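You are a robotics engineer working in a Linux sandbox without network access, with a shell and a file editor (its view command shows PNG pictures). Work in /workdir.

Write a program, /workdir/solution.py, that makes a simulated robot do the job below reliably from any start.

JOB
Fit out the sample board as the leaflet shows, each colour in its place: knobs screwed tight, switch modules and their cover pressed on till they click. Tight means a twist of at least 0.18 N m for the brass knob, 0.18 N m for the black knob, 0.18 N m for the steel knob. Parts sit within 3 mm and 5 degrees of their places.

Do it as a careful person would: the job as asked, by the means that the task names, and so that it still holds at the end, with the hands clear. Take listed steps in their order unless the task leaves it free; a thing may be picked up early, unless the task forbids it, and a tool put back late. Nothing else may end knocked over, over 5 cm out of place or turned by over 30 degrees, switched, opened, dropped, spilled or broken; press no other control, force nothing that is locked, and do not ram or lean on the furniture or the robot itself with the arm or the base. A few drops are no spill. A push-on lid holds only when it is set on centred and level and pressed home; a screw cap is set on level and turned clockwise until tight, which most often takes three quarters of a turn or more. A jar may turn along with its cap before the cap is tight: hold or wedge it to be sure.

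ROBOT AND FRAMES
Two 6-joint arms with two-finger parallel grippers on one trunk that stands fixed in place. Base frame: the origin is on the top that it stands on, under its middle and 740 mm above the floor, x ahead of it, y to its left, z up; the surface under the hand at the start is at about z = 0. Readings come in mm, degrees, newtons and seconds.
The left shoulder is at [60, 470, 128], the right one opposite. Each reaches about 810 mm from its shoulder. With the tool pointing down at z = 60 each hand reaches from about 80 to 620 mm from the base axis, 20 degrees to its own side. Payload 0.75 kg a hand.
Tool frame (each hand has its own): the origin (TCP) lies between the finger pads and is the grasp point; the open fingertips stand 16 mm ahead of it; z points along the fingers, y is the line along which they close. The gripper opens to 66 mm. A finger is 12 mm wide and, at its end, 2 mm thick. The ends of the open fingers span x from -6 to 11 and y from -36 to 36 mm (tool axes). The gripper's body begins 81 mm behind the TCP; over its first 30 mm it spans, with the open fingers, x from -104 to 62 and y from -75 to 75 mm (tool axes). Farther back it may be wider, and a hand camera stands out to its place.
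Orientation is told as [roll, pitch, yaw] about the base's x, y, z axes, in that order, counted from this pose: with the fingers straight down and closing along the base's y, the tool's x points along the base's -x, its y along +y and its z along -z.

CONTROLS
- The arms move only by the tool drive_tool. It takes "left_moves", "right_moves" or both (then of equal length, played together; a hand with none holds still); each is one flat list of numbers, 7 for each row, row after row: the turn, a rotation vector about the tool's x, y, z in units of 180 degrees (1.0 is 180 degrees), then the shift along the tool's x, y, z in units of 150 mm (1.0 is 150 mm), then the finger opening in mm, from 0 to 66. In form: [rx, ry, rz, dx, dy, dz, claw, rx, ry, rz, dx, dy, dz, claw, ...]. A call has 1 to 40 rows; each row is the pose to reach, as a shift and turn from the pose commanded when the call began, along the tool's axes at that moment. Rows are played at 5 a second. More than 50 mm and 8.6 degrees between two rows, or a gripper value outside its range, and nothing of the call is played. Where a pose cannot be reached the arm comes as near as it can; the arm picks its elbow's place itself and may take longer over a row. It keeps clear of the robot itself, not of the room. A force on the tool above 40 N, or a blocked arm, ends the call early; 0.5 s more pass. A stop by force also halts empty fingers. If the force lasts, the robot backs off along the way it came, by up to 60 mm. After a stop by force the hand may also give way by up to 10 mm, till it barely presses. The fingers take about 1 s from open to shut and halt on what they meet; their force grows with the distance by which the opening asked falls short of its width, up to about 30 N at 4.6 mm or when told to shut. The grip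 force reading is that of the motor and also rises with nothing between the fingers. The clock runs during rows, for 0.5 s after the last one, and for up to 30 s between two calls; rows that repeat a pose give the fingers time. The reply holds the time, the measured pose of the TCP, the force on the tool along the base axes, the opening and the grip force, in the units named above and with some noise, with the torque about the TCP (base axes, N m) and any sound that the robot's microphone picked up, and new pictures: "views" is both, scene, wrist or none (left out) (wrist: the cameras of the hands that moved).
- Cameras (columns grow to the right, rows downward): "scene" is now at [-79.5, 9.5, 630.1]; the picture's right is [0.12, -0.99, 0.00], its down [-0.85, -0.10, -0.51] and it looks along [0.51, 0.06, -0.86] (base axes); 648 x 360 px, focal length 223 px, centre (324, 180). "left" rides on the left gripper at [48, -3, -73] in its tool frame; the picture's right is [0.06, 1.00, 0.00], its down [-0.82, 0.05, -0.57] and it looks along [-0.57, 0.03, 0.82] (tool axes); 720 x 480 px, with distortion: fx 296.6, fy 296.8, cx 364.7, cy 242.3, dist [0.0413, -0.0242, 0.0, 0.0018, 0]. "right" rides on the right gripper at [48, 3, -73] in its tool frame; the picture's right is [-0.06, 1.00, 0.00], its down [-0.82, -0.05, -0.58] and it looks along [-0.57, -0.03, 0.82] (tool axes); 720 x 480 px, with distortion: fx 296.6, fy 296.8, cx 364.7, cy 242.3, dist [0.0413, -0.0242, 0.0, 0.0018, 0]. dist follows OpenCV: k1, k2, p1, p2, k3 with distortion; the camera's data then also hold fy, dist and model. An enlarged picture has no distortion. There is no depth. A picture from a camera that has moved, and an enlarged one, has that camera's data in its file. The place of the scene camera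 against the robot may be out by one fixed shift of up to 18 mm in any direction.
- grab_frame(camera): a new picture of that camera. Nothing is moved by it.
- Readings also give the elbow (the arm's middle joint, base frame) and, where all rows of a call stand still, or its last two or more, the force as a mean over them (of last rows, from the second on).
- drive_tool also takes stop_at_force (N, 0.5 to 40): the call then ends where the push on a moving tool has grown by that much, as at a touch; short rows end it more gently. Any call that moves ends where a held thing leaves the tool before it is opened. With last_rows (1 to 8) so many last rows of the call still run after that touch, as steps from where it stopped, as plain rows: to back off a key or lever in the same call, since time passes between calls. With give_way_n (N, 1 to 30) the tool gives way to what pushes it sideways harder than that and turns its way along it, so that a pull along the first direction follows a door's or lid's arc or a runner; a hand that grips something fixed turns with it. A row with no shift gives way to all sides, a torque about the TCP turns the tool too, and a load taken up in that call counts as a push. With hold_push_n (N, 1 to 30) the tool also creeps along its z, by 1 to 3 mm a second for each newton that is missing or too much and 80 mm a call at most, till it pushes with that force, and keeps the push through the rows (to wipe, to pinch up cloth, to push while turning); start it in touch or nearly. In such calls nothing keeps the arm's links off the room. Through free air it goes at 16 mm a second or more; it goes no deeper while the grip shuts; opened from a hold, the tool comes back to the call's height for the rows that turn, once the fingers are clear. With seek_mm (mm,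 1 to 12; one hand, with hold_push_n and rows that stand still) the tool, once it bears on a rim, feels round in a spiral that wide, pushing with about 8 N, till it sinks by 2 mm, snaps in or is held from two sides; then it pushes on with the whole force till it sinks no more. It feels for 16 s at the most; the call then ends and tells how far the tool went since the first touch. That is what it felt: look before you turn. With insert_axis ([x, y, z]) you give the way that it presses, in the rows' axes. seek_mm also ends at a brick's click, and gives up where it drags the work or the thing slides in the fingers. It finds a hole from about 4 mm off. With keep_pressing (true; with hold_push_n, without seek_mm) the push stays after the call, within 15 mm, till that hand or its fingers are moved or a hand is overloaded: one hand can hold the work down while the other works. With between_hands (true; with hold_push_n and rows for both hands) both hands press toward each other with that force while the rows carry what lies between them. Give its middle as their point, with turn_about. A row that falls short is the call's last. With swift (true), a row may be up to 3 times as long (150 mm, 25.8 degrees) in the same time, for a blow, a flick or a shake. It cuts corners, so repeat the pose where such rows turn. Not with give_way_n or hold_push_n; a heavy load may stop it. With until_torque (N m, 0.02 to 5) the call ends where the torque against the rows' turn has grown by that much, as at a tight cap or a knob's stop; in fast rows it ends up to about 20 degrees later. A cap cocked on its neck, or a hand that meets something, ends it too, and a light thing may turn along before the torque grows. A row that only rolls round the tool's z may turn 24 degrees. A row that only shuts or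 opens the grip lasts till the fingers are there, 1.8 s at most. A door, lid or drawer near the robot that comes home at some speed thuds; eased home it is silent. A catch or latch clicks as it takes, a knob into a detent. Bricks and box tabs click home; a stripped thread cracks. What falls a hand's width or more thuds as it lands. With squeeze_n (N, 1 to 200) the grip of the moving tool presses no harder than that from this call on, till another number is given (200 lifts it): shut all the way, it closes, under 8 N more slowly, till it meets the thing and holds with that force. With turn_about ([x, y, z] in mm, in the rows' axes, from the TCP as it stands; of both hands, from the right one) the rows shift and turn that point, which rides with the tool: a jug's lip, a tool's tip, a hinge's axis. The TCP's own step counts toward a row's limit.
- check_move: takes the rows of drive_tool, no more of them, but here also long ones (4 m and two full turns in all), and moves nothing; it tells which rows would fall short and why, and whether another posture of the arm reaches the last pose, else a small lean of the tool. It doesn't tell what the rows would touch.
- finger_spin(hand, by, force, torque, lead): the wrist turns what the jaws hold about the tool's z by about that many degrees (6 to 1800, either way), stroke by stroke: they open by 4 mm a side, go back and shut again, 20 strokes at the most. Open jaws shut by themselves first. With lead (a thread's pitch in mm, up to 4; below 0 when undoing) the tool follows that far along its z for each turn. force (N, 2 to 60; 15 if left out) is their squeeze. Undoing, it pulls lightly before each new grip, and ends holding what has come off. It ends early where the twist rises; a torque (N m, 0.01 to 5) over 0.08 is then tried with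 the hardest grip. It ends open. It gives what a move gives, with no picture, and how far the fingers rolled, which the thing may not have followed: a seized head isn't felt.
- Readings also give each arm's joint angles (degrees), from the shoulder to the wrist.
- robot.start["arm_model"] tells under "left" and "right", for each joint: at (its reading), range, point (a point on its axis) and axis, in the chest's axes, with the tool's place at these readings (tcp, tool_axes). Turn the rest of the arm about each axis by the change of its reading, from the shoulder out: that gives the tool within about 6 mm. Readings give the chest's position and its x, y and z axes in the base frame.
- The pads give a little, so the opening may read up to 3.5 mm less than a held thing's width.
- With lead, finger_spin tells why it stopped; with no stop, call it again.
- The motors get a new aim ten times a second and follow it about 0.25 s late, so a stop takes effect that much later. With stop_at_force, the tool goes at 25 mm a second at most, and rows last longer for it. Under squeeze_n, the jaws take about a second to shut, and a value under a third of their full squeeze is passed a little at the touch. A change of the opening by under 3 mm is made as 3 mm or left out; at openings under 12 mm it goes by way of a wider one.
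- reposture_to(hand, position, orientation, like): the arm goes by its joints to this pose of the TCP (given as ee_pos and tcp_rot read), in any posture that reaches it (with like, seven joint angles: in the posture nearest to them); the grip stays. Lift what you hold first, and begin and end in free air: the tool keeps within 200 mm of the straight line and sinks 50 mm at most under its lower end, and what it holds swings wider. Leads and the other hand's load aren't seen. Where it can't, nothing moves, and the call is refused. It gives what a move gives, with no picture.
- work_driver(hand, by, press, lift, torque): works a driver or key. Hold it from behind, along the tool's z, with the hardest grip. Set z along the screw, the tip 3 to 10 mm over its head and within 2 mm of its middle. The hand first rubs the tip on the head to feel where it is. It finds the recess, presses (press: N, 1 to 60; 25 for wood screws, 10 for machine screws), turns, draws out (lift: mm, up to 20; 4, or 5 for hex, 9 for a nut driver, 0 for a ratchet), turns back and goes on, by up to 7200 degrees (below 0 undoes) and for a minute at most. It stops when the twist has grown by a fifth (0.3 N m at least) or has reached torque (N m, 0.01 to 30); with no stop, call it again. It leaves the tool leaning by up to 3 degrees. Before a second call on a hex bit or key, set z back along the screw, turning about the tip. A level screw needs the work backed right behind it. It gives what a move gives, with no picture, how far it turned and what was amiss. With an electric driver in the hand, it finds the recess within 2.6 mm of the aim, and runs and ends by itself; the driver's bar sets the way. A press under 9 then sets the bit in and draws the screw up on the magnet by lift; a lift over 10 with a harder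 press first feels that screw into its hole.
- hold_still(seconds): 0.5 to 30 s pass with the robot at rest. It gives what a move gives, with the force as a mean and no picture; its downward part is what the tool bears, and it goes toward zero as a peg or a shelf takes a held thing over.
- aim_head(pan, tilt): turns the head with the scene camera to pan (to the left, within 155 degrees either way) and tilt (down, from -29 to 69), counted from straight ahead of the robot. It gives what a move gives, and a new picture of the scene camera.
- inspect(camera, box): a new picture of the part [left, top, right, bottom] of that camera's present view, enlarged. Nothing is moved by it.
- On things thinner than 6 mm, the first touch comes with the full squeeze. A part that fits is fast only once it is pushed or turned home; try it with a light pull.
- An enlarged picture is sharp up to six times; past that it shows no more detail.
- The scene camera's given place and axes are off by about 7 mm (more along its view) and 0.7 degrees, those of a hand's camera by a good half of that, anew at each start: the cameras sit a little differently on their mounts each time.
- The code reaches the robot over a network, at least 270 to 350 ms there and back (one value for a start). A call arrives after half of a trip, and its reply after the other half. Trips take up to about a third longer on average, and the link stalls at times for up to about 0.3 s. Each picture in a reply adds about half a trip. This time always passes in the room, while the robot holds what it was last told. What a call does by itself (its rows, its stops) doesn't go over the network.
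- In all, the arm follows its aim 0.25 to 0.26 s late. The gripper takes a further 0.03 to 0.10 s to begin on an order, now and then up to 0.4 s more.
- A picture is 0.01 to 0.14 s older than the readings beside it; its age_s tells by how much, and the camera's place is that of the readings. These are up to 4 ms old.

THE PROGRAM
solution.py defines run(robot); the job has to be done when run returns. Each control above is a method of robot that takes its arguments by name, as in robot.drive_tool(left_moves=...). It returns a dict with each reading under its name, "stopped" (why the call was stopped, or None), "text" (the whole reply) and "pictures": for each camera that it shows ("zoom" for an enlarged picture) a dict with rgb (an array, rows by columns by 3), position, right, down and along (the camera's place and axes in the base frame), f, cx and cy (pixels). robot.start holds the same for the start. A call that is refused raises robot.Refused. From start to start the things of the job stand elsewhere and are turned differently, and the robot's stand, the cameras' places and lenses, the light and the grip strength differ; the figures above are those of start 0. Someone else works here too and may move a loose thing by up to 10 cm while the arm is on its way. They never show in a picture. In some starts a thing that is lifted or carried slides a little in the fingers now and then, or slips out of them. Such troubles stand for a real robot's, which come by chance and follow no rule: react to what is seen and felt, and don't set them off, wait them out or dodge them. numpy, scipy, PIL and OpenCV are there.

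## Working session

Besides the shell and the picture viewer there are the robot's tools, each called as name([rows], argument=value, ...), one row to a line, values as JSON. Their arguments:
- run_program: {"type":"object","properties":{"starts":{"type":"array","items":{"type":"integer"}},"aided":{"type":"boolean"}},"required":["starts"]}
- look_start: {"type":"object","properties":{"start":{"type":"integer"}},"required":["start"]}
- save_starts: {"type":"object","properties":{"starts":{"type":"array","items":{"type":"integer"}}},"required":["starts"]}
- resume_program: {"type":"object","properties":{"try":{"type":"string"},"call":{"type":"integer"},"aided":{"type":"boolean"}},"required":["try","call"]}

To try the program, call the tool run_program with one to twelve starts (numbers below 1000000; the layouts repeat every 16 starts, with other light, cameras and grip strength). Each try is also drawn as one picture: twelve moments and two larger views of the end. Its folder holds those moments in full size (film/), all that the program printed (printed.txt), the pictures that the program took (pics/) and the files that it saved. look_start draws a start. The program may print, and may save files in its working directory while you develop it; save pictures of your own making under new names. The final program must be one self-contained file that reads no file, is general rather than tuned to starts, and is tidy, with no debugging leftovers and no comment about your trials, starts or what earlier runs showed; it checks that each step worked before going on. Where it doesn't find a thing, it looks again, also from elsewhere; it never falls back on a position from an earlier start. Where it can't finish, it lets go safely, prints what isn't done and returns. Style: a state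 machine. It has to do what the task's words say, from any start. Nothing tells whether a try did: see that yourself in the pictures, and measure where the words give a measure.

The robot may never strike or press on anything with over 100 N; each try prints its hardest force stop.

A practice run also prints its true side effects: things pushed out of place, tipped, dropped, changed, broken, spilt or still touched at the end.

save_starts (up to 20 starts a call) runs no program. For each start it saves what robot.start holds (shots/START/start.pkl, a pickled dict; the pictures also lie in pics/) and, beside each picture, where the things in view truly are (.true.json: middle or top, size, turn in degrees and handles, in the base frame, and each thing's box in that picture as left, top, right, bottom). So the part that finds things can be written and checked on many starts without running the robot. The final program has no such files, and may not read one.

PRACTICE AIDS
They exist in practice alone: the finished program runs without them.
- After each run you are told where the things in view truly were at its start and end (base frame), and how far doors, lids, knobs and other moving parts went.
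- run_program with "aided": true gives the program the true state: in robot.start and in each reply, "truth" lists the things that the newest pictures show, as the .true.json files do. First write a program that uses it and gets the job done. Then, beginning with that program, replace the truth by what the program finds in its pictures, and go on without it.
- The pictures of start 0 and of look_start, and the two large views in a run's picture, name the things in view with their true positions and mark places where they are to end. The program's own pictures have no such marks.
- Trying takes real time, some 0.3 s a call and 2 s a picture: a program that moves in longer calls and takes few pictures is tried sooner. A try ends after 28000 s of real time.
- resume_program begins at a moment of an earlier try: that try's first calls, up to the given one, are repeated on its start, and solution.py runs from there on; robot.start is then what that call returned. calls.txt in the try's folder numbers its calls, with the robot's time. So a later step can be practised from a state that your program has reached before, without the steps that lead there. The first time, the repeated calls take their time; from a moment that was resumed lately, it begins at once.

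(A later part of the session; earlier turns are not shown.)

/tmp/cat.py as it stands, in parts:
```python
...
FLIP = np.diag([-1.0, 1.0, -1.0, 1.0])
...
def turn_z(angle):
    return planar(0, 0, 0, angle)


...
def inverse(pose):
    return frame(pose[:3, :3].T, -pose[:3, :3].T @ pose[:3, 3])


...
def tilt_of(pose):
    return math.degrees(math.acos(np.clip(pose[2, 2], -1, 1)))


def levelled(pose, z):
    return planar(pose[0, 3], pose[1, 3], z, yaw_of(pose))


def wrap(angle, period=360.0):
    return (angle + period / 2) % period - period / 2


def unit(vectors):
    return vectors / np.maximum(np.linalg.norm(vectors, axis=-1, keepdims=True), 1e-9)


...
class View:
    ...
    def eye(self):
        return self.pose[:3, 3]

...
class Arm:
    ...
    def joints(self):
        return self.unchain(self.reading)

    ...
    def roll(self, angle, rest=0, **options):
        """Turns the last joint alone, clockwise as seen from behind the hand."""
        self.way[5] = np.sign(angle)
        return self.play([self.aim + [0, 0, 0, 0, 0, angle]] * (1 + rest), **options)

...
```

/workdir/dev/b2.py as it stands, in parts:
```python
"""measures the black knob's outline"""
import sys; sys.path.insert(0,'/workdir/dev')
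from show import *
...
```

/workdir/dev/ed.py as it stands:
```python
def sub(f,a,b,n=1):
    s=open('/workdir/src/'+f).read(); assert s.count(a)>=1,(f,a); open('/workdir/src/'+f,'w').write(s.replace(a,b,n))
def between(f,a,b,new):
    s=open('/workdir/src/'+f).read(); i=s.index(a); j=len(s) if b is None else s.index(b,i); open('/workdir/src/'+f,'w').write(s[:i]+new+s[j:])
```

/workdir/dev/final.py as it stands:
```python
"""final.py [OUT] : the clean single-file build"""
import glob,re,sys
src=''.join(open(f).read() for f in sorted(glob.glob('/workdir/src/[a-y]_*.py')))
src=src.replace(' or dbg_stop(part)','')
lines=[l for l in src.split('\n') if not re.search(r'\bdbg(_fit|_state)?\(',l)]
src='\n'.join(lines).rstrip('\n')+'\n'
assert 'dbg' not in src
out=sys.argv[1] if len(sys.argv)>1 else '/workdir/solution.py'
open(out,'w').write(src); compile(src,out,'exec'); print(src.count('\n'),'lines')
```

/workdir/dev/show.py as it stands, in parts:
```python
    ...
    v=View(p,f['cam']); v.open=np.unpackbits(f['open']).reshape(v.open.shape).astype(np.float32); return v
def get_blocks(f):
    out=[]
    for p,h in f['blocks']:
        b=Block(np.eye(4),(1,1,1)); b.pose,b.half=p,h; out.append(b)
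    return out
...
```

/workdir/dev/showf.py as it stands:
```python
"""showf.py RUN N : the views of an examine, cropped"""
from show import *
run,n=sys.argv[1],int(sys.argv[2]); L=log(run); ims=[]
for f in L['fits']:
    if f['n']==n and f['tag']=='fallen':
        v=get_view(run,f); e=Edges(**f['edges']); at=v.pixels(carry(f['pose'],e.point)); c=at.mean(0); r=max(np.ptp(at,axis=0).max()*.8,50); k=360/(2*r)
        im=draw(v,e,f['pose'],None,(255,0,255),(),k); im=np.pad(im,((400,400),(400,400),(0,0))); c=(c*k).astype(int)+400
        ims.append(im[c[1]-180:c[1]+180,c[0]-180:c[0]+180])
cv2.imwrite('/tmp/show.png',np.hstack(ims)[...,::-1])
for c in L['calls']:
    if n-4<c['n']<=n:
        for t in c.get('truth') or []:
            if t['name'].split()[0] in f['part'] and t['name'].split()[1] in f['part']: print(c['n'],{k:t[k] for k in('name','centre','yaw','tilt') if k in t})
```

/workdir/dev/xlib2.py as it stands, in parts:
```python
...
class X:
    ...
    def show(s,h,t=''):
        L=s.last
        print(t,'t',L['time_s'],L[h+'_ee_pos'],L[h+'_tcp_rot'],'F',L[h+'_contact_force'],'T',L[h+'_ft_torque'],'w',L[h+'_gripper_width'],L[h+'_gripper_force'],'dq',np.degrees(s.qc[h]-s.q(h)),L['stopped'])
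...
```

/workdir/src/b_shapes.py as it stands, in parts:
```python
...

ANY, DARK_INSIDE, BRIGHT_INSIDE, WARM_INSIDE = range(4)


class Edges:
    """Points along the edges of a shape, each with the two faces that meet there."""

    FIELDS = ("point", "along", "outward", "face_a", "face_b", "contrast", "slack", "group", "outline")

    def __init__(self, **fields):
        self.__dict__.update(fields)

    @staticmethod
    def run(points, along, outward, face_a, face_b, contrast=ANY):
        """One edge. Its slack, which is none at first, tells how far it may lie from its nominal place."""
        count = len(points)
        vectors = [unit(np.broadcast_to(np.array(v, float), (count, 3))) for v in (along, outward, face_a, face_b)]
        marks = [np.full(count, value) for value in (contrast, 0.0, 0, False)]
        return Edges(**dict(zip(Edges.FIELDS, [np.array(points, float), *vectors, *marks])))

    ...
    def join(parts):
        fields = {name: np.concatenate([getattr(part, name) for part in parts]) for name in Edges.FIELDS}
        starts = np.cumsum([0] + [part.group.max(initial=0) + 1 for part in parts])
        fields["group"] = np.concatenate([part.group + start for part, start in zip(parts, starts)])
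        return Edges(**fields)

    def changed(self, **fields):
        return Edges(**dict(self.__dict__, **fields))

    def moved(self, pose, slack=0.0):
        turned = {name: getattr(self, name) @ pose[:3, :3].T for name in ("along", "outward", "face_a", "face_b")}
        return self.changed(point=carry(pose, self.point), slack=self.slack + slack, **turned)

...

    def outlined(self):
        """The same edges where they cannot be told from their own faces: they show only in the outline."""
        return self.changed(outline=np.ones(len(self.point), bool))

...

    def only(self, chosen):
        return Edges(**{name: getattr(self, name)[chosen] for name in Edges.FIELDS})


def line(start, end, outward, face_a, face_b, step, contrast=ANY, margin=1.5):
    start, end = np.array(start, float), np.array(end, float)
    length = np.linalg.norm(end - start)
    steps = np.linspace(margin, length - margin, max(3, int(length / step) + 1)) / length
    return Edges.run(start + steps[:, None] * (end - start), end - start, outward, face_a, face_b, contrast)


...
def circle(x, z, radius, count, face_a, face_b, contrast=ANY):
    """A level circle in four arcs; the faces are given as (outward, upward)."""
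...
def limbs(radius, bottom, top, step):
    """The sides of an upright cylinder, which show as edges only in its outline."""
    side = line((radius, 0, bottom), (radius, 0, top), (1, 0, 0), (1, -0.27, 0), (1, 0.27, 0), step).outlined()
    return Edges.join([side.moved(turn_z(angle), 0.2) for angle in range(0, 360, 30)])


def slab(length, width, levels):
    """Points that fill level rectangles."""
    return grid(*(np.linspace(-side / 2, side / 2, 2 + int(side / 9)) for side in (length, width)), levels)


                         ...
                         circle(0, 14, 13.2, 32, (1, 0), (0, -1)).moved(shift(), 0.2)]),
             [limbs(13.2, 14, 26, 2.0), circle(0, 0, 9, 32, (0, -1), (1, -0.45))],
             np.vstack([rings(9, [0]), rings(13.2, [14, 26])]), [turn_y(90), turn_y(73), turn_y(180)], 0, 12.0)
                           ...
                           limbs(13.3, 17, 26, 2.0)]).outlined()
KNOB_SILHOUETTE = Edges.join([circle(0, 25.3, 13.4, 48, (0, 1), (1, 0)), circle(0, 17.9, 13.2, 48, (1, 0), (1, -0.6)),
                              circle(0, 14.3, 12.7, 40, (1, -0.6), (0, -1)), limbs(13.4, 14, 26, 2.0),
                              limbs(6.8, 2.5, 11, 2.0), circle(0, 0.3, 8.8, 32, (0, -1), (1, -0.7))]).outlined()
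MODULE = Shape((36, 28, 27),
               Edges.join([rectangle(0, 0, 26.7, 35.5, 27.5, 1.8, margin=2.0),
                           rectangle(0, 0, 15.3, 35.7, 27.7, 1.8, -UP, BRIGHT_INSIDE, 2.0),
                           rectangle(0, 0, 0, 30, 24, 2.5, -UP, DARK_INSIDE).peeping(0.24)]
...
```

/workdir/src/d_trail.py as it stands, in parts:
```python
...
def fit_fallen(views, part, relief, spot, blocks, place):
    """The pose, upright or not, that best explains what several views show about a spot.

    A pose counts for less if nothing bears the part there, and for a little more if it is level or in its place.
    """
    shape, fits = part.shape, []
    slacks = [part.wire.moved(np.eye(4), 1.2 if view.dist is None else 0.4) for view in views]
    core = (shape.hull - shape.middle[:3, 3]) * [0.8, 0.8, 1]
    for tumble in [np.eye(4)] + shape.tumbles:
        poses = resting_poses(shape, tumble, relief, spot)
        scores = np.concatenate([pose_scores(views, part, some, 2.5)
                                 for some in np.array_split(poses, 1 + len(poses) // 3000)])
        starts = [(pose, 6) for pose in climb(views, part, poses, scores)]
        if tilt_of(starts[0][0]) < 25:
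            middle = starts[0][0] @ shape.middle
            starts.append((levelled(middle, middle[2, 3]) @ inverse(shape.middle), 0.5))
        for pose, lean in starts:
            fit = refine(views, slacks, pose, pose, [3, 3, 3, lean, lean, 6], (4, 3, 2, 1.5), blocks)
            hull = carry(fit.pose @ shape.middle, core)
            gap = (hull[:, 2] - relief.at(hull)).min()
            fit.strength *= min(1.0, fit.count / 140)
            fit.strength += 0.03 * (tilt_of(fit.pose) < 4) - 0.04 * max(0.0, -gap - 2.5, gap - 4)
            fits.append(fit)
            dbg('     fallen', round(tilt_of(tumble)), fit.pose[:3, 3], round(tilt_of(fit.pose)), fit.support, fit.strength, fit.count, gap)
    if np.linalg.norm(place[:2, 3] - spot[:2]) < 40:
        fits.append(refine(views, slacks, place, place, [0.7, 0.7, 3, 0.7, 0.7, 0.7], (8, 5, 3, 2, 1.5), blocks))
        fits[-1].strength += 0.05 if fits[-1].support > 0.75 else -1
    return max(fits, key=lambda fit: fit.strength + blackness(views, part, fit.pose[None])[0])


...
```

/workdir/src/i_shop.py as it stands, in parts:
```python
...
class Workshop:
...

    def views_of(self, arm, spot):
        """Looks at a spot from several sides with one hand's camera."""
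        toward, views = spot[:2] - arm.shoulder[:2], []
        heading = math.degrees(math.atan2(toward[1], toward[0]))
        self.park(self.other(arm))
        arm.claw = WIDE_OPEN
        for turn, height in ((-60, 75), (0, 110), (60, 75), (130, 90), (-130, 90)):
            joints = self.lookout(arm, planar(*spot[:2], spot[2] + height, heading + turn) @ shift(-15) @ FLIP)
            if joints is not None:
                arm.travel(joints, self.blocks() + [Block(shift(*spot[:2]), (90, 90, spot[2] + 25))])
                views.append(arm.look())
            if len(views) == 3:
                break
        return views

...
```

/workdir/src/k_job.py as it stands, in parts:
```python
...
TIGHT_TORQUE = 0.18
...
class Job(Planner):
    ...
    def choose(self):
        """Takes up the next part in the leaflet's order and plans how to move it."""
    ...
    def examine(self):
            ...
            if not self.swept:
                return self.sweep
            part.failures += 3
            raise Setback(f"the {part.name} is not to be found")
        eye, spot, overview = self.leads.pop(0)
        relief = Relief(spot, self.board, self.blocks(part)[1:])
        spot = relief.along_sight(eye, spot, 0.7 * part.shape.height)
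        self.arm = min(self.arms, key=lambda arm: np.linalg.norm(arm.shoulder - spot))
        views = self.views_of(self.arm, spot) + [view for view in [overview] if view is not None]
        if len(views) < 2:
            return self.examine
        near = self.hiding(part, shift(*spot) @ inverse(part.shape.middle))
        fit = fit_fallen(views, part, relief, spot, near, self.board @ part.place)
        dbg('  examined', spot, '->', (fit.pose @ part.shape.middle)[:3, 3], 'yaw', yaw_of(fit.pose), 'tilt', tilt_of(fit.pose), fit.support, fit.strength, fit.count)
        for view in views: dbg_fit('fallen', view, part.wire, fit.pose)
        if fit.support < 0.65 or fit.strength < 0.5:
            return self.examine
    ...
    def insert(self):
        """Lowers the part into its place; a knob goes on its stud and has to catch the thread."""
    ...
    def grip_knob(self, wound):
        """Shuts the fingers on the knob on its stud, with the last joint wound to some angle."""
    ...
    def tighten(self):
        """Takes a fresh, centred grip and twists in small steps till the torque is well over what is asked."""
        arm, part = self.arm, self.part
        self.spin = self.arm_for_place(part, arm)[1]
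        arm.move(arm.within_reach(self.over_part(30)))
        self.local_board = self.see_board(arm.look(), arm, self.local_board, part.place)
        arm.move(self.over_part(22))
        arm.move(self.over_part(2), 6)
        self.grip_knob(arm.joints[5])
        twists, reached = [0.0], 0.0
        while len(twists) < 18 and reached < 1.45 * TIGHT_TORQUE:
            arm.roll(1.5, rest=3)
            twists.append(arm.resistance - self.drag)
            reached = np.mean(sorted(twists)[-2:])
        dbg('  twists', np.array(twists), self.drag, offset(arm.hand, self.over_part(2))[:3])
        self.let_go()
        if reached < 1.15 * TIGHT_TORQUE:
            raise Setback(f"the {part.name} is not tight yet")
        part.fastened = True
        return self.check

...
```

```bash
cd /workdir && cat > /tmp/e.py <<'E'
import sys; sys.path.insert(0,'/workdir/dev')
from ed import *
sub('b_shapes.py','ANY, DARK_INSIDE, BRIGHT_INSIDE, WARM_INSIDE = range(4)\n','ANY, DARK_INSIDE, BRIGHT_INSIDE, WARM_INSIDE = range(4)\nEITHER_FACE, ONE_FACE, FIRST_FACE = range(3)\n')
sub('b_shapes.py','(contrast, 0.0, 0, False)','(contrast, 0.0, 0, EITHER_FACE)')
sub('b_shapes.py','"group", "outline")','"group", "needs")')
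between('b_shapes.py','    def outlined(self):','    def only(','''    def outlined(self, needs=ONE_FACE):
        """The same edges where they cannot be told from their own faces: they show only in the outline."""
        return self.changed(needs=np.full(len(self.point), needs))

    def facing(self, eye):
        sight = unit(eye - self.point)
        a, b = ((sight * face).sum(-1) > 0.06 for face in (self.face_a, self.face_b))
        return np.choose(self.needs, [a | b, a ^ b, a & ~b])

''')
between('b_shapes.py','KNOB_SILHOUETTE =','MODULE =','''KNOB_SILHOUETTE = Edges.join(
    [edges.outlined() for edges in (circle(0, 25.3, 13.4, 48, (0, 1), (1, 0)), limbs(13.4, 14, 26, 2.0),
                                    circle(0, 17.9, 13.2, 48, (1, 0), (1, -0.6)), limbs(6.8, 2.5, 11, 2.0),
                                    circle(0, 14.3, 12.7, 40, (1, -0.6), (0, -1)))]
    + [circle(0, 0.3, 8.8, 32, *faces).outlined(FIRST_FACE) for faces in (((0, -1), (1, 0)), ((1, -0.7), (0, -1)))])
''')
sub('d_trail.py','''        if tilt_of(starts[0][0]) < 25:
            middle = starts[0][0] @ shape.middle
            starts.append((levelled(middle, middle[2, 3]) @ inverse(shape.middle), 0.5))
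''','''        middle = starts[0][0] @ shape.middle
        starts += [(levelled(middle @ flip, middle[2, 3]) @ flip @ inverse(shape.middle), 0.5)
                   for flip in (np.eye(4), FLIP) if tilt_of(middle @ flip) < 25]
''')
sub('d_trail.py','0.03 * (tilt_of(fit.pose) < 4)','0.03 * (abs(wrap(tilt_of(fit.pose), 180)) < 4)')
sub('k_job.py','''        self.grip_knob(arm.joints[5])
        twists, reached = [0.0], 0.0
        while len(twists) < 18 and reached < 1.45 * TIGHT_TORQUE:
            arm.roll(1.5, rest=3)
            twists.append(arm.resistance - self.drag)
            reached = np.mean(sorted(twists)[-2:])
''','''        twists, reached = [], 0.0
        while len(twists) < 36 and reached < 1.45 * TIGHT_TORQUE:
            if len(twists) % 12 == 0:
                self.grip_knob(arm.joints[5])
            arm.roll(1.5, rest=3)
            twists.append(arm.resistance - self.drag)
            reached = sum(sorted(twists)[-2:]) / 2
''')
sub('k_job.py','Takes a fresh, centred grip and twists in small steps till the torque is well over what is asked.','Twists in small steps till the torque is well over what is asked, with a fresh grip where the pads slip.')
sub('k_job.py','reached < 1.15 * TIGHT_TORQUE','reached < 1.2 * TIGHT_TORQUE')
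E
python3 /tmp/e.py && grep -n "outline\b" src/*.py | grep -v '"""' | head; cat dev/f1.py dev/f2.py dev/f3.py
```

```text
src/f_hand.py:16:    outline = [((4.52, 0, 16.07), (-1.69, -0.06, 15.93), (0, 0, 1)),
src/f_hand.py:20:                            DARK_INSIDE, 0.9) for side in (-1, 1) for start, end, out in outline])
src/f_hand.py:25:    outline = [(-18.3, 4.5, -29), (-2, 0, 16), (4.5, 0, 16), (8, 2, 16), (15.3, 18.2, -20), (16, 22, -27)]
src/f_hand.py:28:        at = view.pixels(carry(hand, on_finger(outline, opening, side)))
from show import *
import load
def case(run,n):
    L=log(run); k=[k for k in L['snaps'] if k[1]=='examine' and k[0]<n][-1]; job=snap(run,*k)
    for p,q in zip(job.parts,parts_in_order()): p.edges,p.wire=q.edges,q.wire
    F=[f for f in L['fits'] if f['n']==n and f['tag']=='fallen']; views=[get_view(run,f) for f in F]
    eye,spot,_=job.leads[0]; part=job.part; relief=Relief(spot,job.board,job.blocks(part)[1:]); spot=relief.along_sight(eye,spot,0.7*part.shape.height)
    return job,part,views,relief,spot,job.hiding(part,shift(*spot[:2],spot[2]-part.shape.height/2))
if __name__=='__main__':
    run='021_start46'; job,part,views,relief,spot,blocks=case(run,385)
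    P=pickle.loads(log(run)['snaps'][407,'take'])['parts'][5]['pose']; print(untwist(P),tilt_of(P))
    r=refine(views,part.wire.moved(np.eye(4),.4),P,P,[3,3,3,6,6,6],(4,3,2,1.5),blocks); P=r.pose; print(untwist(P),tilt_of(P),r.support,r.strength)
    t=time.time(); poses=resting_poses(part.shape,np.eye(4),relief,spot); print(len(poses),time.time()-t)
    H=part.shape.hull; d=np.linalg.norm(H@poses[:,:3,:3].transpose(0,2,1)+poses[:,None,:3,3]-carry(P,H),axis=2).max(1)
    sc=np.concatenate([pose_scores(views,part.wire,s,2.5) for s in np.array_split(poses,1+len(poses)//3000)]); print(time.time()-t)
    for i in np.argsort(d)[:5]: print('near',d[i],sc[i],(sc>sc[i]).sum())
    print('true',[pose_scores(views,part.wire,P[None],b) for b in (2.5,1.8,1.2,.8)],'best',sc.max())
    W=[f for f in log(run)['fits'] if f['n']==385][0]['pose']; print('wrong',[pose_scores(views,part.wire,W[None],b) for b in (2.5,1.8,1.2,.8)])
    hull=carry(P@part.shape.middle,(H-part.shape.middle[:3,3])*[.8,.8,1]); print('gap',(hull[:,2]-relief.at(hull)).min())
from f1 import *
for a in sys.argv[1:]:
    run,n=a.split(':'); job,part,views,relief,spot,blocks=case(run,int(n)); t=time.time()
    f=fit_fallen(views,part,relief,spot,blocks,job.board@part.place); part.pose=f.pose
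    print(a,part.name,(f.pose@part.shape.middle)[:3,3],f.count,'tilt %.1f yaw %.0f sup %.2f str %.2f'%(tilt_of(f.pose),yaw_of(f.pose),f.support,f.strength),job.in_place(part),round(time.time()-t))
"""f3.py KEY k m : replays the examine cases of parts whose name holds KEY; prints the misses"""
from f1 import *
import re,os
def cases(key):
    out=[]
    for d in sorted(glob.glob('/workdir/runs/02[25]_start*')+glob.glob('/workdir/runs/02[6-9]_start*')):
        if not os.path.exists(d+'/log.pkl'): continue
        run=d.split('/')[-1]; name=None; C=None; last=None
        for l in open(d+'/trace.txt'):
            m=re.match(r'\s*(\d+)\s+\d+ STATE (\w+) (.*)',l)
            if m: name=m.group(3)
            m=re.match(r'\s*(\d+)\s+\d+\s+examined \[(.*?)\]',l)
            if m and key in name:
                n=int(m.group(1)); spot=np.array(m.group(2).split(),float); C=C or log(run)['calls']; k=name.replace('far ','').replace('near ','')
                T=[t for c in C[n-10:n] if c['call']=='grab_frame' for t in c.get('truth') or [] if k in t['name'] and np.hypot(*(t['centre'][:2]-spot[:2]))<32]
                if T and (name,T[-1]['centre'])!=last: out.append((run,n,T[-1])); last=(name,T[-1]['centre'])
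    return out
if __name__=='__main__':
    key,k,m=sys.argv[1],int(sys.argv[2]),int(sys.argv[3]); good=0; cs=cases(key)[k::m]
    for run,n,T in cs:
        job,part,views,relief,spot,blocks=case(run,n)
        f=fit_fallen(views,part,relief,spot,blocks,job.board@part.place); c=(f.pose@part.shape.middle)[:3,3]; t=tilt_of(f.pose)
        dt=abs(t-T['tilt']) if part.shape in (KNOB,MODULE) else abs(min(t,180-t)-min(T['tilt'],180-T['tilt']))
        ok=dt<12 and np.linalg.norm(c-T['centre'])<11 and f.support>=0.68 and f.strength>=0.5; good+=ok
        if not ok: print(run,n,part.name,c,'tilt %.0f sup %.2f str %.2f'%(t,f.support,f.strength),T['centre'],T['tilt'])
    print(good,'of',len(cs))
```

```bash
cd /workdir/dev && sed -i 's/C\[n-10:n\]/C[n-25:n]/; s/02\[6-9\]_start/029_start/' f3.py && sed -i "s/Edges(\*\*f\['edges'\])/old_edges(f['edges'])/" show.py showf.py && sed -i "s/^def get_blocks(f):/def old_edges(d): return Edges(**dict(d,needs=d['outline'].astype(int)) if 'outline' in d else d)\ndef get_blocks(f):/" show.py && export OMP_NUM_THREADS=1 OPENBLAS_NUM_THREADS=1 && (timeout 560 python3 f3.py knob 0 2 > /tmp/k0.txt 2>&1 & timeout 560 python3 f3.py knob 1 2 > /tmp/k1.txt 2>&1; wait); cat /tmp/k0.txt /tmp/k1.txt
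```

```text
022_start44 1053 black knob [359.37 181.31  35.8 ] tilt 42 sup 0.79 str 0.53 [351.0, 180.0, 36.0] 95
025_start64 1331 steel knob [ 341.2  -155.75   20.51] tilt 31 sup 0.74 str 0.46 [334.0, -156.0, 30.0] 67
025_start77 1345 steel knob [ 284.03 -180.03   16.89] tilt 45 sup 0.86 str 0.65 [293.0, -179.0, 14.0] 90
22 of 25
022_start33 781 brass knob [575.5  412.4   13.61] tilt 6 sup 0.87 str 0.82 [563.0, 419.0, 13.0] 0
022_start33 1100 black knob [337.42  28.16  40.76] tilt 0 sup 0.77 str 0.46 [336.0, 32.0, 40.0] 71
025_start67 1295 black knob [214.61 129.35  12.31] tilt 157 sup 0.78 str 0.46 [227.0, 126.0, 13.0] 74
025_start67 1530 steel knob [ 268.95 -265.67   17.88] tilt 46 sup 0.61 str 0.44 [276.0, -253.0, 13.0] 76
20 of 24
```

```bash
cd /workdir/dev && timeout 500 python3 f2.py 026_start84:665 026_start84:708 026_start84:758 026_start84:791 026_start84:843
```

```text
026_start84:665 black knob [162.09 317.83  16.98] 273 tilt 176.8 yaw 162 sup 0.75 str 0.71 False 9
026_start84:708 black knob [161.89 317.77  17.42] 289 tilt 176.3 yaw 164 sup 0.80 str 0.75 False 9
026_start84:758 black knob [329.63 320.64  14.67] 272 tilt 179.7 yaw -179 sup 0.76 str 0.70 False 9
026_start84:791 black knob [329.5  320.83  15.14] 280 tilt 176.9 yaw -173 sup 0.78 str 0.71 False 8
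026_start84:843 black knob [321.49 309.91  12.96] 273 tilt 64.1 yaw -96 sup 0.90 str 0.78 False 8
```

```bash
cd /workdir/dev && i=0; for a in "025_start77 1345" "025_start67 1295" "025_start67 1530"; do python3 showf.py $a >/dev/null; cp /tmp/show.png /tmp/s$i.png; i=$((i+1)); done; python3 -c "
import cv2,numpy as np
I=[cv2.imread(f'/tmp/s{i}.png') for i in range(3)]; I=[np.pad(a,((0,0),(0,1440-a.shape[1]),(0,0))) for a in I]; cv2.imwrite('/tmp/show.png',cv2.resize(np.vstack(I),None,fx=.8,fy=.8,interpolation=cv2.INTER_AREA))"; cat ../src/c_view.py
```

```text
# ---------------------------------------------------------------------------------------------
# Pictures, and fitting shapes to them
# ---------------------------------------------------------------------------------------------

def camera_pose(picture):
    left, _, right = np.linalg.svd(np.array([picture["right"], picture["down"], picture["along"]]).T)
    return frame(left @ right, picture["position"])


def sample(image, pixels):
    flat = np.clip(pixels.reshape(-1, pixels.shape[-2], 2), -9, 9000).astype(np.float32)
    values = [cv2.remap(image, rows, None, cv2.INTER_LINEAR, borderMode=cv2.BORDER_REPLICATE)
              for rows in np.split(flat, range(30000, len(flat), 30000))]
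    return np.concatenate(values).reshape(pixels.shape[:-1] + image.shape[2:])


class View:
    """A picture, the pose of its camera, and what blocks its sight."""

    def __init__(self, picture, pose):
        self.rgb = np.asarray(picture["rgb"])
        self.smooth = cv2.GaussianBlur(self.rgb.astype(np.float32), (0, 0), 0.8)
        self.focal = np.array([picture["f"], picture.get("fy") or picture["f"]], float)
        self.centre = np.array([picture["cx"], picture["cy"]]) - 0.5
        self.dist = picture.get("dist")
        self.pose = pose
        self.open = np.pad(np.ones(np.subtract(self.rgb.shape[:2], 8), np.float32), 4)
        self.ridge_maps = {}
        self.picture = picture

    @property
    def eye(self):
        return self.pose[:3, 3]

    def pixels(self, points):
        """Where points show; those out of the field of view land far outside the picture."""
        local = (points - self.eye) @ self.pose[:3, :3]
        depth = np.maximum(local[..., 2], 1.0)
        x, y = local[..., 0] / depth, local[..., 1] / depth
        if self.dist is not None:
            k1, k2, p1, p2, k3 = self.dist
            square = np.minimum(x * x + y * y, 2.6)
            gain = 1 + square * (k1 + square * (k2 + square * k3))
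            x, y = (x * gain + 2 * p1 * x * y + p2 * (square + 2 * x * x),
                    y * gain + p1 * (square + 2 * y * y) + 2 * p2 * x * y)
        return np.where(local[..., 2:] > 5, np.stack([x, y], -1) * self.focal + self.centre, -5000.0)

    def shows(self, points):
        return sample(self.open, self.pixels(points)) > 0.99

    def normals(self, edges):
        """Pixels of the edge points, with unit vectors along the edges and outward across them."""
        at = self.pixels(edges.point)
        along = unit(self.pixels(edges.point + 0.3 * edges.along) - at)
        across = along[:, ::-1] * [-1, 1]
        outward = ((self.pixels(edges.point + 0.3 * edges.outward) - at) * across).sum(1)
        return at, along, across * np.where(outward < 0, -1, 1)[:, None]

    def visible(self, edges, blocks=()):
        seen = edges.facing(self.eye) & self.shows(edges.point)
        for block in blocks:
            seen &= ~block.hides(self.eye, edges.point)
        return seen

    def ridges(self, blur):
        if blur not in self.ridge_maps:
            self.ridge_maps[blur] = ridge_map(self.smooth, blur, self.open)
        return self.ridge_maps[blur]


def ridge_map(image, blur, valid):
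    """Edge strength times the cosine and sine of twice the edge's direction: texture cancels in it."""
    scale = (image.mean(2, keepdims=True) + 40) * 8
    dx, dy = cv2.Sobel(image, cv2.CV_32F, 1, 0) / scale, cv2.Sobel(image, cv2.CV_32F, 0, 1) / scale
    xx, yy, xy = (dx * dx).sum(2), (dy * dy).sum(2), (dx * dy).sum(2)
    field = np.dstack([xx - yy, 2 * xy]) * (valid / (xx + yy + 0.04 ** 2))[..., None]
    return cv2.GaussianBlur(field.astype(np.float32), (0, 0), blur)


def edge_scores(view, edges, pose, moves, blur, blocks=()):
    """How well the edges fit the picture at pose @ move, for each (x, y, z, yaw) in moves."""
    scores = np.zeros(len(moves))
    for yaw in np.unique(moves[:, 3]):
        chosen = moves[:, 3] == yaw
        placed = edges.moved(pose @ planar(0, 0, 0, yaw))
        facing = placed.facing(view.eye)
        for block in blocks:
            facing &= ~block.hides(view.eye, placed.point)
        placed = placed.only(np.flatnonzero(facing)[::1 + facing.sum() // 160])
        if len(placed.point):
            across = view.normals(placed)[2]
            double = np.stack([across[:, 0] ** 2 - across[:, 1] ** 2, 2 * across[:, 0] * across[:, 1]], 1)
            points = placed.point + (moves[chosen, :3] @ pose[:3, :3].T)[:, None]
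            scores[chosen] = (sample(view.ridges(blur), view.pixels(points)) * double).sum(2).mean(1)
    return scores


def search(view, edges, pose, moves, blur, keep=3, blocks=(), bonus=0.0):
    """The best few poses among pose @ move that differ from each other."""
    scores = edge_scores(view, edges, pose, moves, blur, blocks) + bonus
    radius = np.linalg.norm(edges.point[:, :2], axis=1).mean()
    spots = moves * [1, 1, 0.3, math.radians(radius)]
    apart = 2.5 * blur * np.linalg.norm(pose[:3, 3] - view.eye) / view.focal[0]
    best = []
    while len(best) < keep and scores.max() > -9:
        index = scores.argmax()
        best.append(pose @ planar(*moves[index]))
        scores[np.linalg.norm(spots - spots[index], axis=1) < apart] = -9
    return best


def match(view, edges, reach):
    """Looks across each edge point for the picture's edge. Gives its pixel, the way across, and if one was found."""
    at, along, across = view.normals(edges)
    steps = np.arange(-reach - 1.5, reach + 1.6, 0.5)
    line_pixels = at[:, None] + across[:, None] * steps[:, None]
    profile = np.mean([sample(view.smooth, line_pixels + side * along[:, None]) for side in (-3, -1.5, 0, 1.5, 3)], 0)
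    change = profile[:, 2:] - profile[:, :-2]
    level = profile.mean((1, 2))[:, None] + 40
    warmth = (profile[..., 0] - profile[..., 2]) / (profile.sum(2) + 60)
    responses = [np.linalg.norm(change, axis=2) / level, 1.7 * change.mean(2) / level, -1.7 * change.mean(2) / level,
                 3.0 * (warmth[:, :-2] - warmth[:, 2:])]
    response = np.choose(edges.contrast[:, None], responses)
    steps = steps[1:-1]
    before, peak, after = response[:, :-2], response[:, 1:-1], response[:, 2:]
    merit = np.sqrt(np.clip(peak, 0, 0.5)) * np.exp(-0.5 * (steps[1:-1] / reach) ** 2)
    merit *= (peak >= before) & (peak >= after) & (peak > 0.025)
    rows, index = np.arange(len(at)), merit.argmax(1)
    a, b, c = before[rows, index], peak[rows, index], after[rows, index]
    step = steps[1:-1][index] + 0.25 * np.clip((a - c) / np.minimum(a - 2 * b + c, -1e-9), -2, 2)
    return at + across * step[:, None], across, merit[rows, index] > 0, b


class Fit:
    """A fitted pose; support is the share of the visible edge points that the picture bears out."""

    def __init__(self, pose, support=0.0, count=0, information=None, strength=0.0):
        self.pose, self.support, self.count, self.strength = pose, support, count, strength
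        self.information = np.zeros((6, 6)) if information is None else information

    def spread(self, sigma):
        return np.sqrt(np.diag(np.linalg.inv(self.information + np.diag(1 / np.square(sigma)))))


def refine(views, edges, pose, prior, sigma, reaches=(5, 3, 2, 1.5), blocks=()):
    """Pulls the edges (one set, or a list with a set for each view) onto the pictures.

    sigma tells how far, in its own axes, the pose may be from prior.
    """
    stiffness = np.diag(1 / np.square(sigma))
    for reach in reaches:
        pairs = []
        for view, shown in zip(views, edges if isinstance(edges, list) else [edges] * len(views)):
            placed = shown.moved(pose)
            seen = view.visible(placed, blocks)
            if seen.any():
                pairs.append((view, shown.only(seen), *match(view, placed.only(seen), reach)))
        if not pairs or sum(pair[4].sum() for pair in pairs) < 8:
            return Fit(pose)
        found, strength = (np.concatenate([pair[i] for pair in pairs]) for i in (4, 5))
        variance = np.concatenate([point_variance(pair[0], pair[1], pose) for pair in pairs])

        def errors(trial):
            return np.concatenate([((view.pixels(carry(trial, part.point)) - at) * across).sum(1)
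                                   for view, part, at, across, _, _ in pairs])

        error = errors(pose)
        slope = np.stack([(errors(pose @ twist(0.05 * axis)) - error) / 0.05 for axis in np.eye(6)], 1)
        drift, step = untwist(inverse(prior) @ pose), np.zeros(6)
        for width in (reach, reach / 2, reach / 3, reach / 3):
            weight = found / variance / (1 + ((error + slope @ step) / max(width, 0.7)) ** 2)
            information = slope.T @ (slope * weight[:, None])
            step = -np.linalg.solve(information + stiffness, slope.T @ (weight * error) + stiffness @ drift)
        pose = pose @ twist(step)
    slack = np.concatenate([slack_pixels(pair[0], pair[1], pose) for pair in pairs])
    good = found & (np.abs(error + slope @ step) < 1.0 + slack)
    return Fit(pose, good.mean(), good.sum(), information, (good * np.sqrt(np.clip(strength, 0, 0.3) / 0.3)).mean())


def slack_pixels(view, edges, pose):
    return edges.slack * view.focal[0] / np.linalg.norm(carry(pose, edges.point) - view.eye, axis=1)


def point_variance(view, edges, pose):
    """Points of one edge err together, so a long edge counts for less than the sum of its points."""
    return 0.25 + np.bincount(edges.group)[edges.group] * (0.04 + slack_pixels(view, edges, pose) ** 2)


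def locate(view, edges, prior, sigma, moves, blur, blocks=(), keep=3):
    """A wide search followed by a fine fit."""
    reaches = (2 * blur, 1.3 * blur, 3, 2, 1.5)
    fits = [refine([view], edges, pose, prior, sigma, reaches, blocks)
            for pose in search(view, edges, prior, moves, blur, keep, blocks)]
    return max(fits, key=lambda fit: fit.strength)
```

View /tmp/show.png

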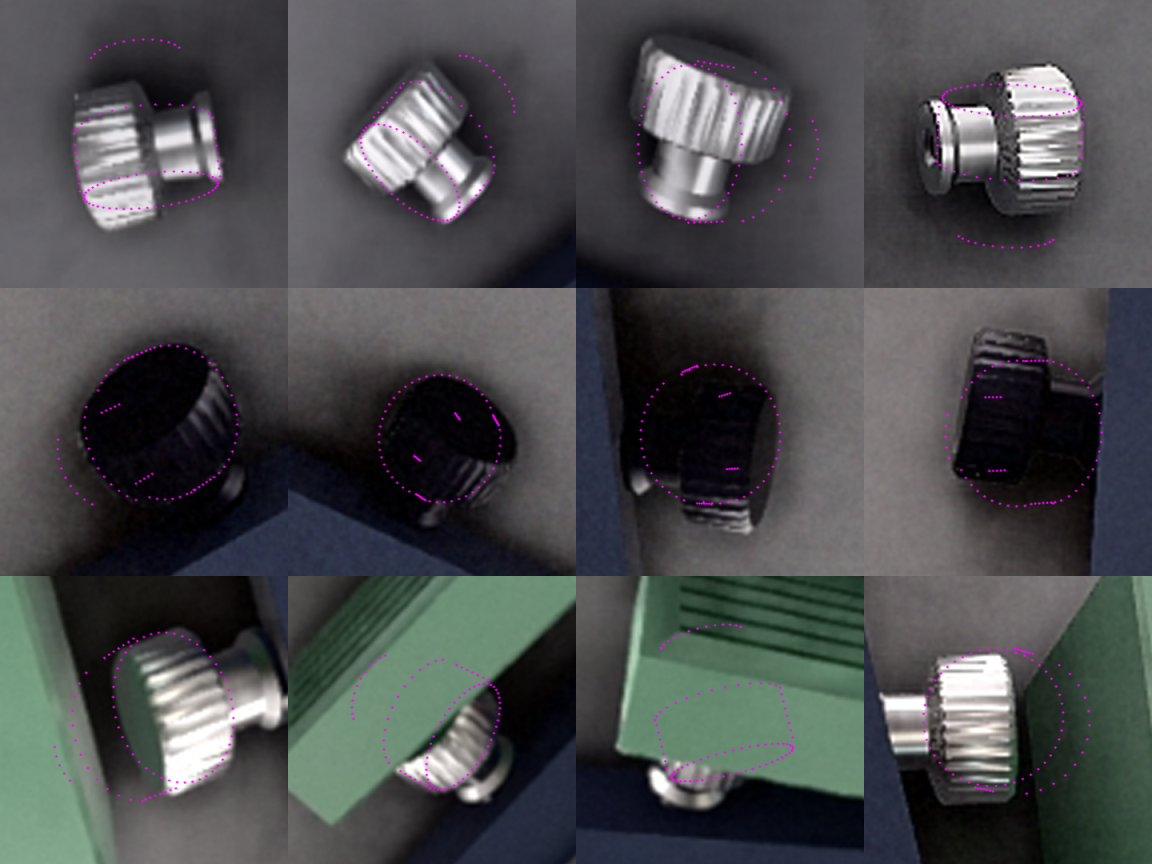

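```bash
cd /workdir && cat > /tmp/e.py <<'E'
import sys; sys.path.insert(0,'/workdir/dev')
from ed import *
sub('b_shapes.py','''def slab(length''','''def knurls(radius, bottom, top, step):
    """Grooves all round an upright cylinder; they tell which way its axis points, but hardly where it is."""
    groove = line((radius, 0, bottom), (radius, 0, top), (0, 1, 0), (1, 0, -0.5), (1, 0, -0.5), step)
    return Edges.join([groove.moved(turn_z(angle), 0.8) for angle in range(0, 360, 30)])


def slab(length''')
sub('b_shapes.py','''[limbs(13.2, 14, 26, 2.0), circle(0, 0, 9, 32, (0, -1), (1, -0.45))],''','''[limbs(13.2, 14, 26, 2.0), knurls(13.2, 15, 25, 2.5), limbs(6.8, 3.5, 12, 2.0),
              circle(0, 0, 9, 32, (0, -1), (1, -0.45))],''')
E
python3 /tmp/e.py; cd dev; export OMP_NUM_THREADS=1 OPENBLAS_NUM_THREADS=1 && (timeout 560 python3 f3.py 'brass' 0 1 > /tmp/k0.txt 2>&1 & timeout 560 python3 f3.py steel 0 1 > /tmp/k1.txt 2>&1; wait); cat /tmp/k0.txt /tmp/k1.txt
```

```text
022_start33 781 brass knob [574.28 412.24  14.16] tilt 1 sup 0.81 str 0.74 [563.0, 419.0, 13.0] 0
12 of 13
025_start64 1331 steel knob [ 341.72 -156.18   17.33] tilt 37 sup 0.78 str 0.55 [334.0, -156.0, 30.0] 67
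025_start67 1530 steel knob [ 270.37 -251.95   12.24] tilt 75 sup 0.67 str 0.56 [276.0, -253.0, 13.0] 76
13 of 15
```

```bash
cd /workdir && cp src/b_shapes.py /tmp/b_shapes.bak && cat > /tmp/e.py <<'E'
import sys; sys.path.insert(0,'/workdir/dev')
from ed import *
sub('b_shapes.py','''((1, -0.7), (0, -1)))])
''','''((1, -0.7), (0, -1)))]
    + [knurls(13.2, 15, 25, 2.5)])
''')
E
python3 /tmp/e.py; cd dev; export OMP_NUM_THREADS=1 OPENBLAS_NUM_THREADS=1 && (timeout 560 python3 f3.py black 0 1 > /tmp/k0.txt 2>&1 & timeout 500 python3 f2.py 026_start84:665 026_start84:708 026_start84:758 026_start84:791 026_start84:843 > /tmp/k1.txt 2>&1; wait); cat /tmp/k0.txt /tmp/k1.txt
```

```text
022_start44 1053 black knob [350.66 178.87  39.69] tilt 112 sup 0.85 str 0.68 [351.0, 180.0, 36.0] 95
025_start67 1295 black knob [219.42 133.21  14.27] tilt 140 sup 0.73 str 0.48 [227.0, 126.0, 13.0] 74
025_start69 1488 black knob [591.85 513.79  13.66] tilt 93 sup 0.85 str 0.64 [597.0, 504.0, 14.0] 90
18 of 21
026_start84:665 black knob [162.26 317.83  16.95] 454 tilt 177.9 yaw 151 sup 0.79 str 0.69 False 11
026_start84:708 black knob [160.95 317.42  19.04] 486 tilt 172.4 yaw 177 sup 0.84 str 0.67 False 11
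026_start84:758 black knob [329.43 320.7   14.66] 447 tilt 178.0 yaw 179 sup 0.80 str 0.70 False 11
026_start84:791 black knob [329.46 320.89  15.38] 449 tilt 179.7 yaw -179 sup 0.80 str 0.70 False 10
026_start84:843 black knob [321.47 309.89  12.57] 319 tilt 62.8 yaw -136 sup 0.90 str 0.74 False 12
```

```bash
cd /workdir && cp /tmp/b_shapes.bak src/b_shapes.py && cat > /tmp/e.py <<'E'
import sys; sys.path.insert(0,'/workdir/dev')
from ed import *
sub('i_shop.py','''    def views_of(self, arm, spot):
        """Looks at a spot from several sides with one hand's camera."""
        toward, views = spot[:2] - arm.shoulder[:2], []
        heading = math.degrees(math.atan2(toward[1], toward[0]))
''','''    def views_of(self, arm, spot, attempt):
        """Looks at a spot from several sides with one hand's camera, and from other sides at each attempt."""
        toward, views = spot[:2] - arm.shoulder[:2], []
        heading = math.degrees(math.atan2(toward[1], toward[0])) + wrap(55 * (attempt - 1), 135)
''')
sub('k_job.py','self.views_of(self.arm, spot)','self.views_of(self.arm, spot, part.failures)')
E
python3 /tmp/e.py; python3 -c "
w=lambda a,p:(a+p/2)%p-p/2
print([w(55*(k-1),135) for k in range(10)])"; python3 dev/final.py /tmp/final.py && python3 dev/lint.py /tmp/final.py | grep -v unknown; bash dev/build.sh
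```

```text
[-55.0, 0.0, 55.0, -25.0, 30.0, -50.0, 5.0, 60.0, -20.0, 35.0]
2418 lines
unused attrs []
long lines []
2533 ../solution.py
```

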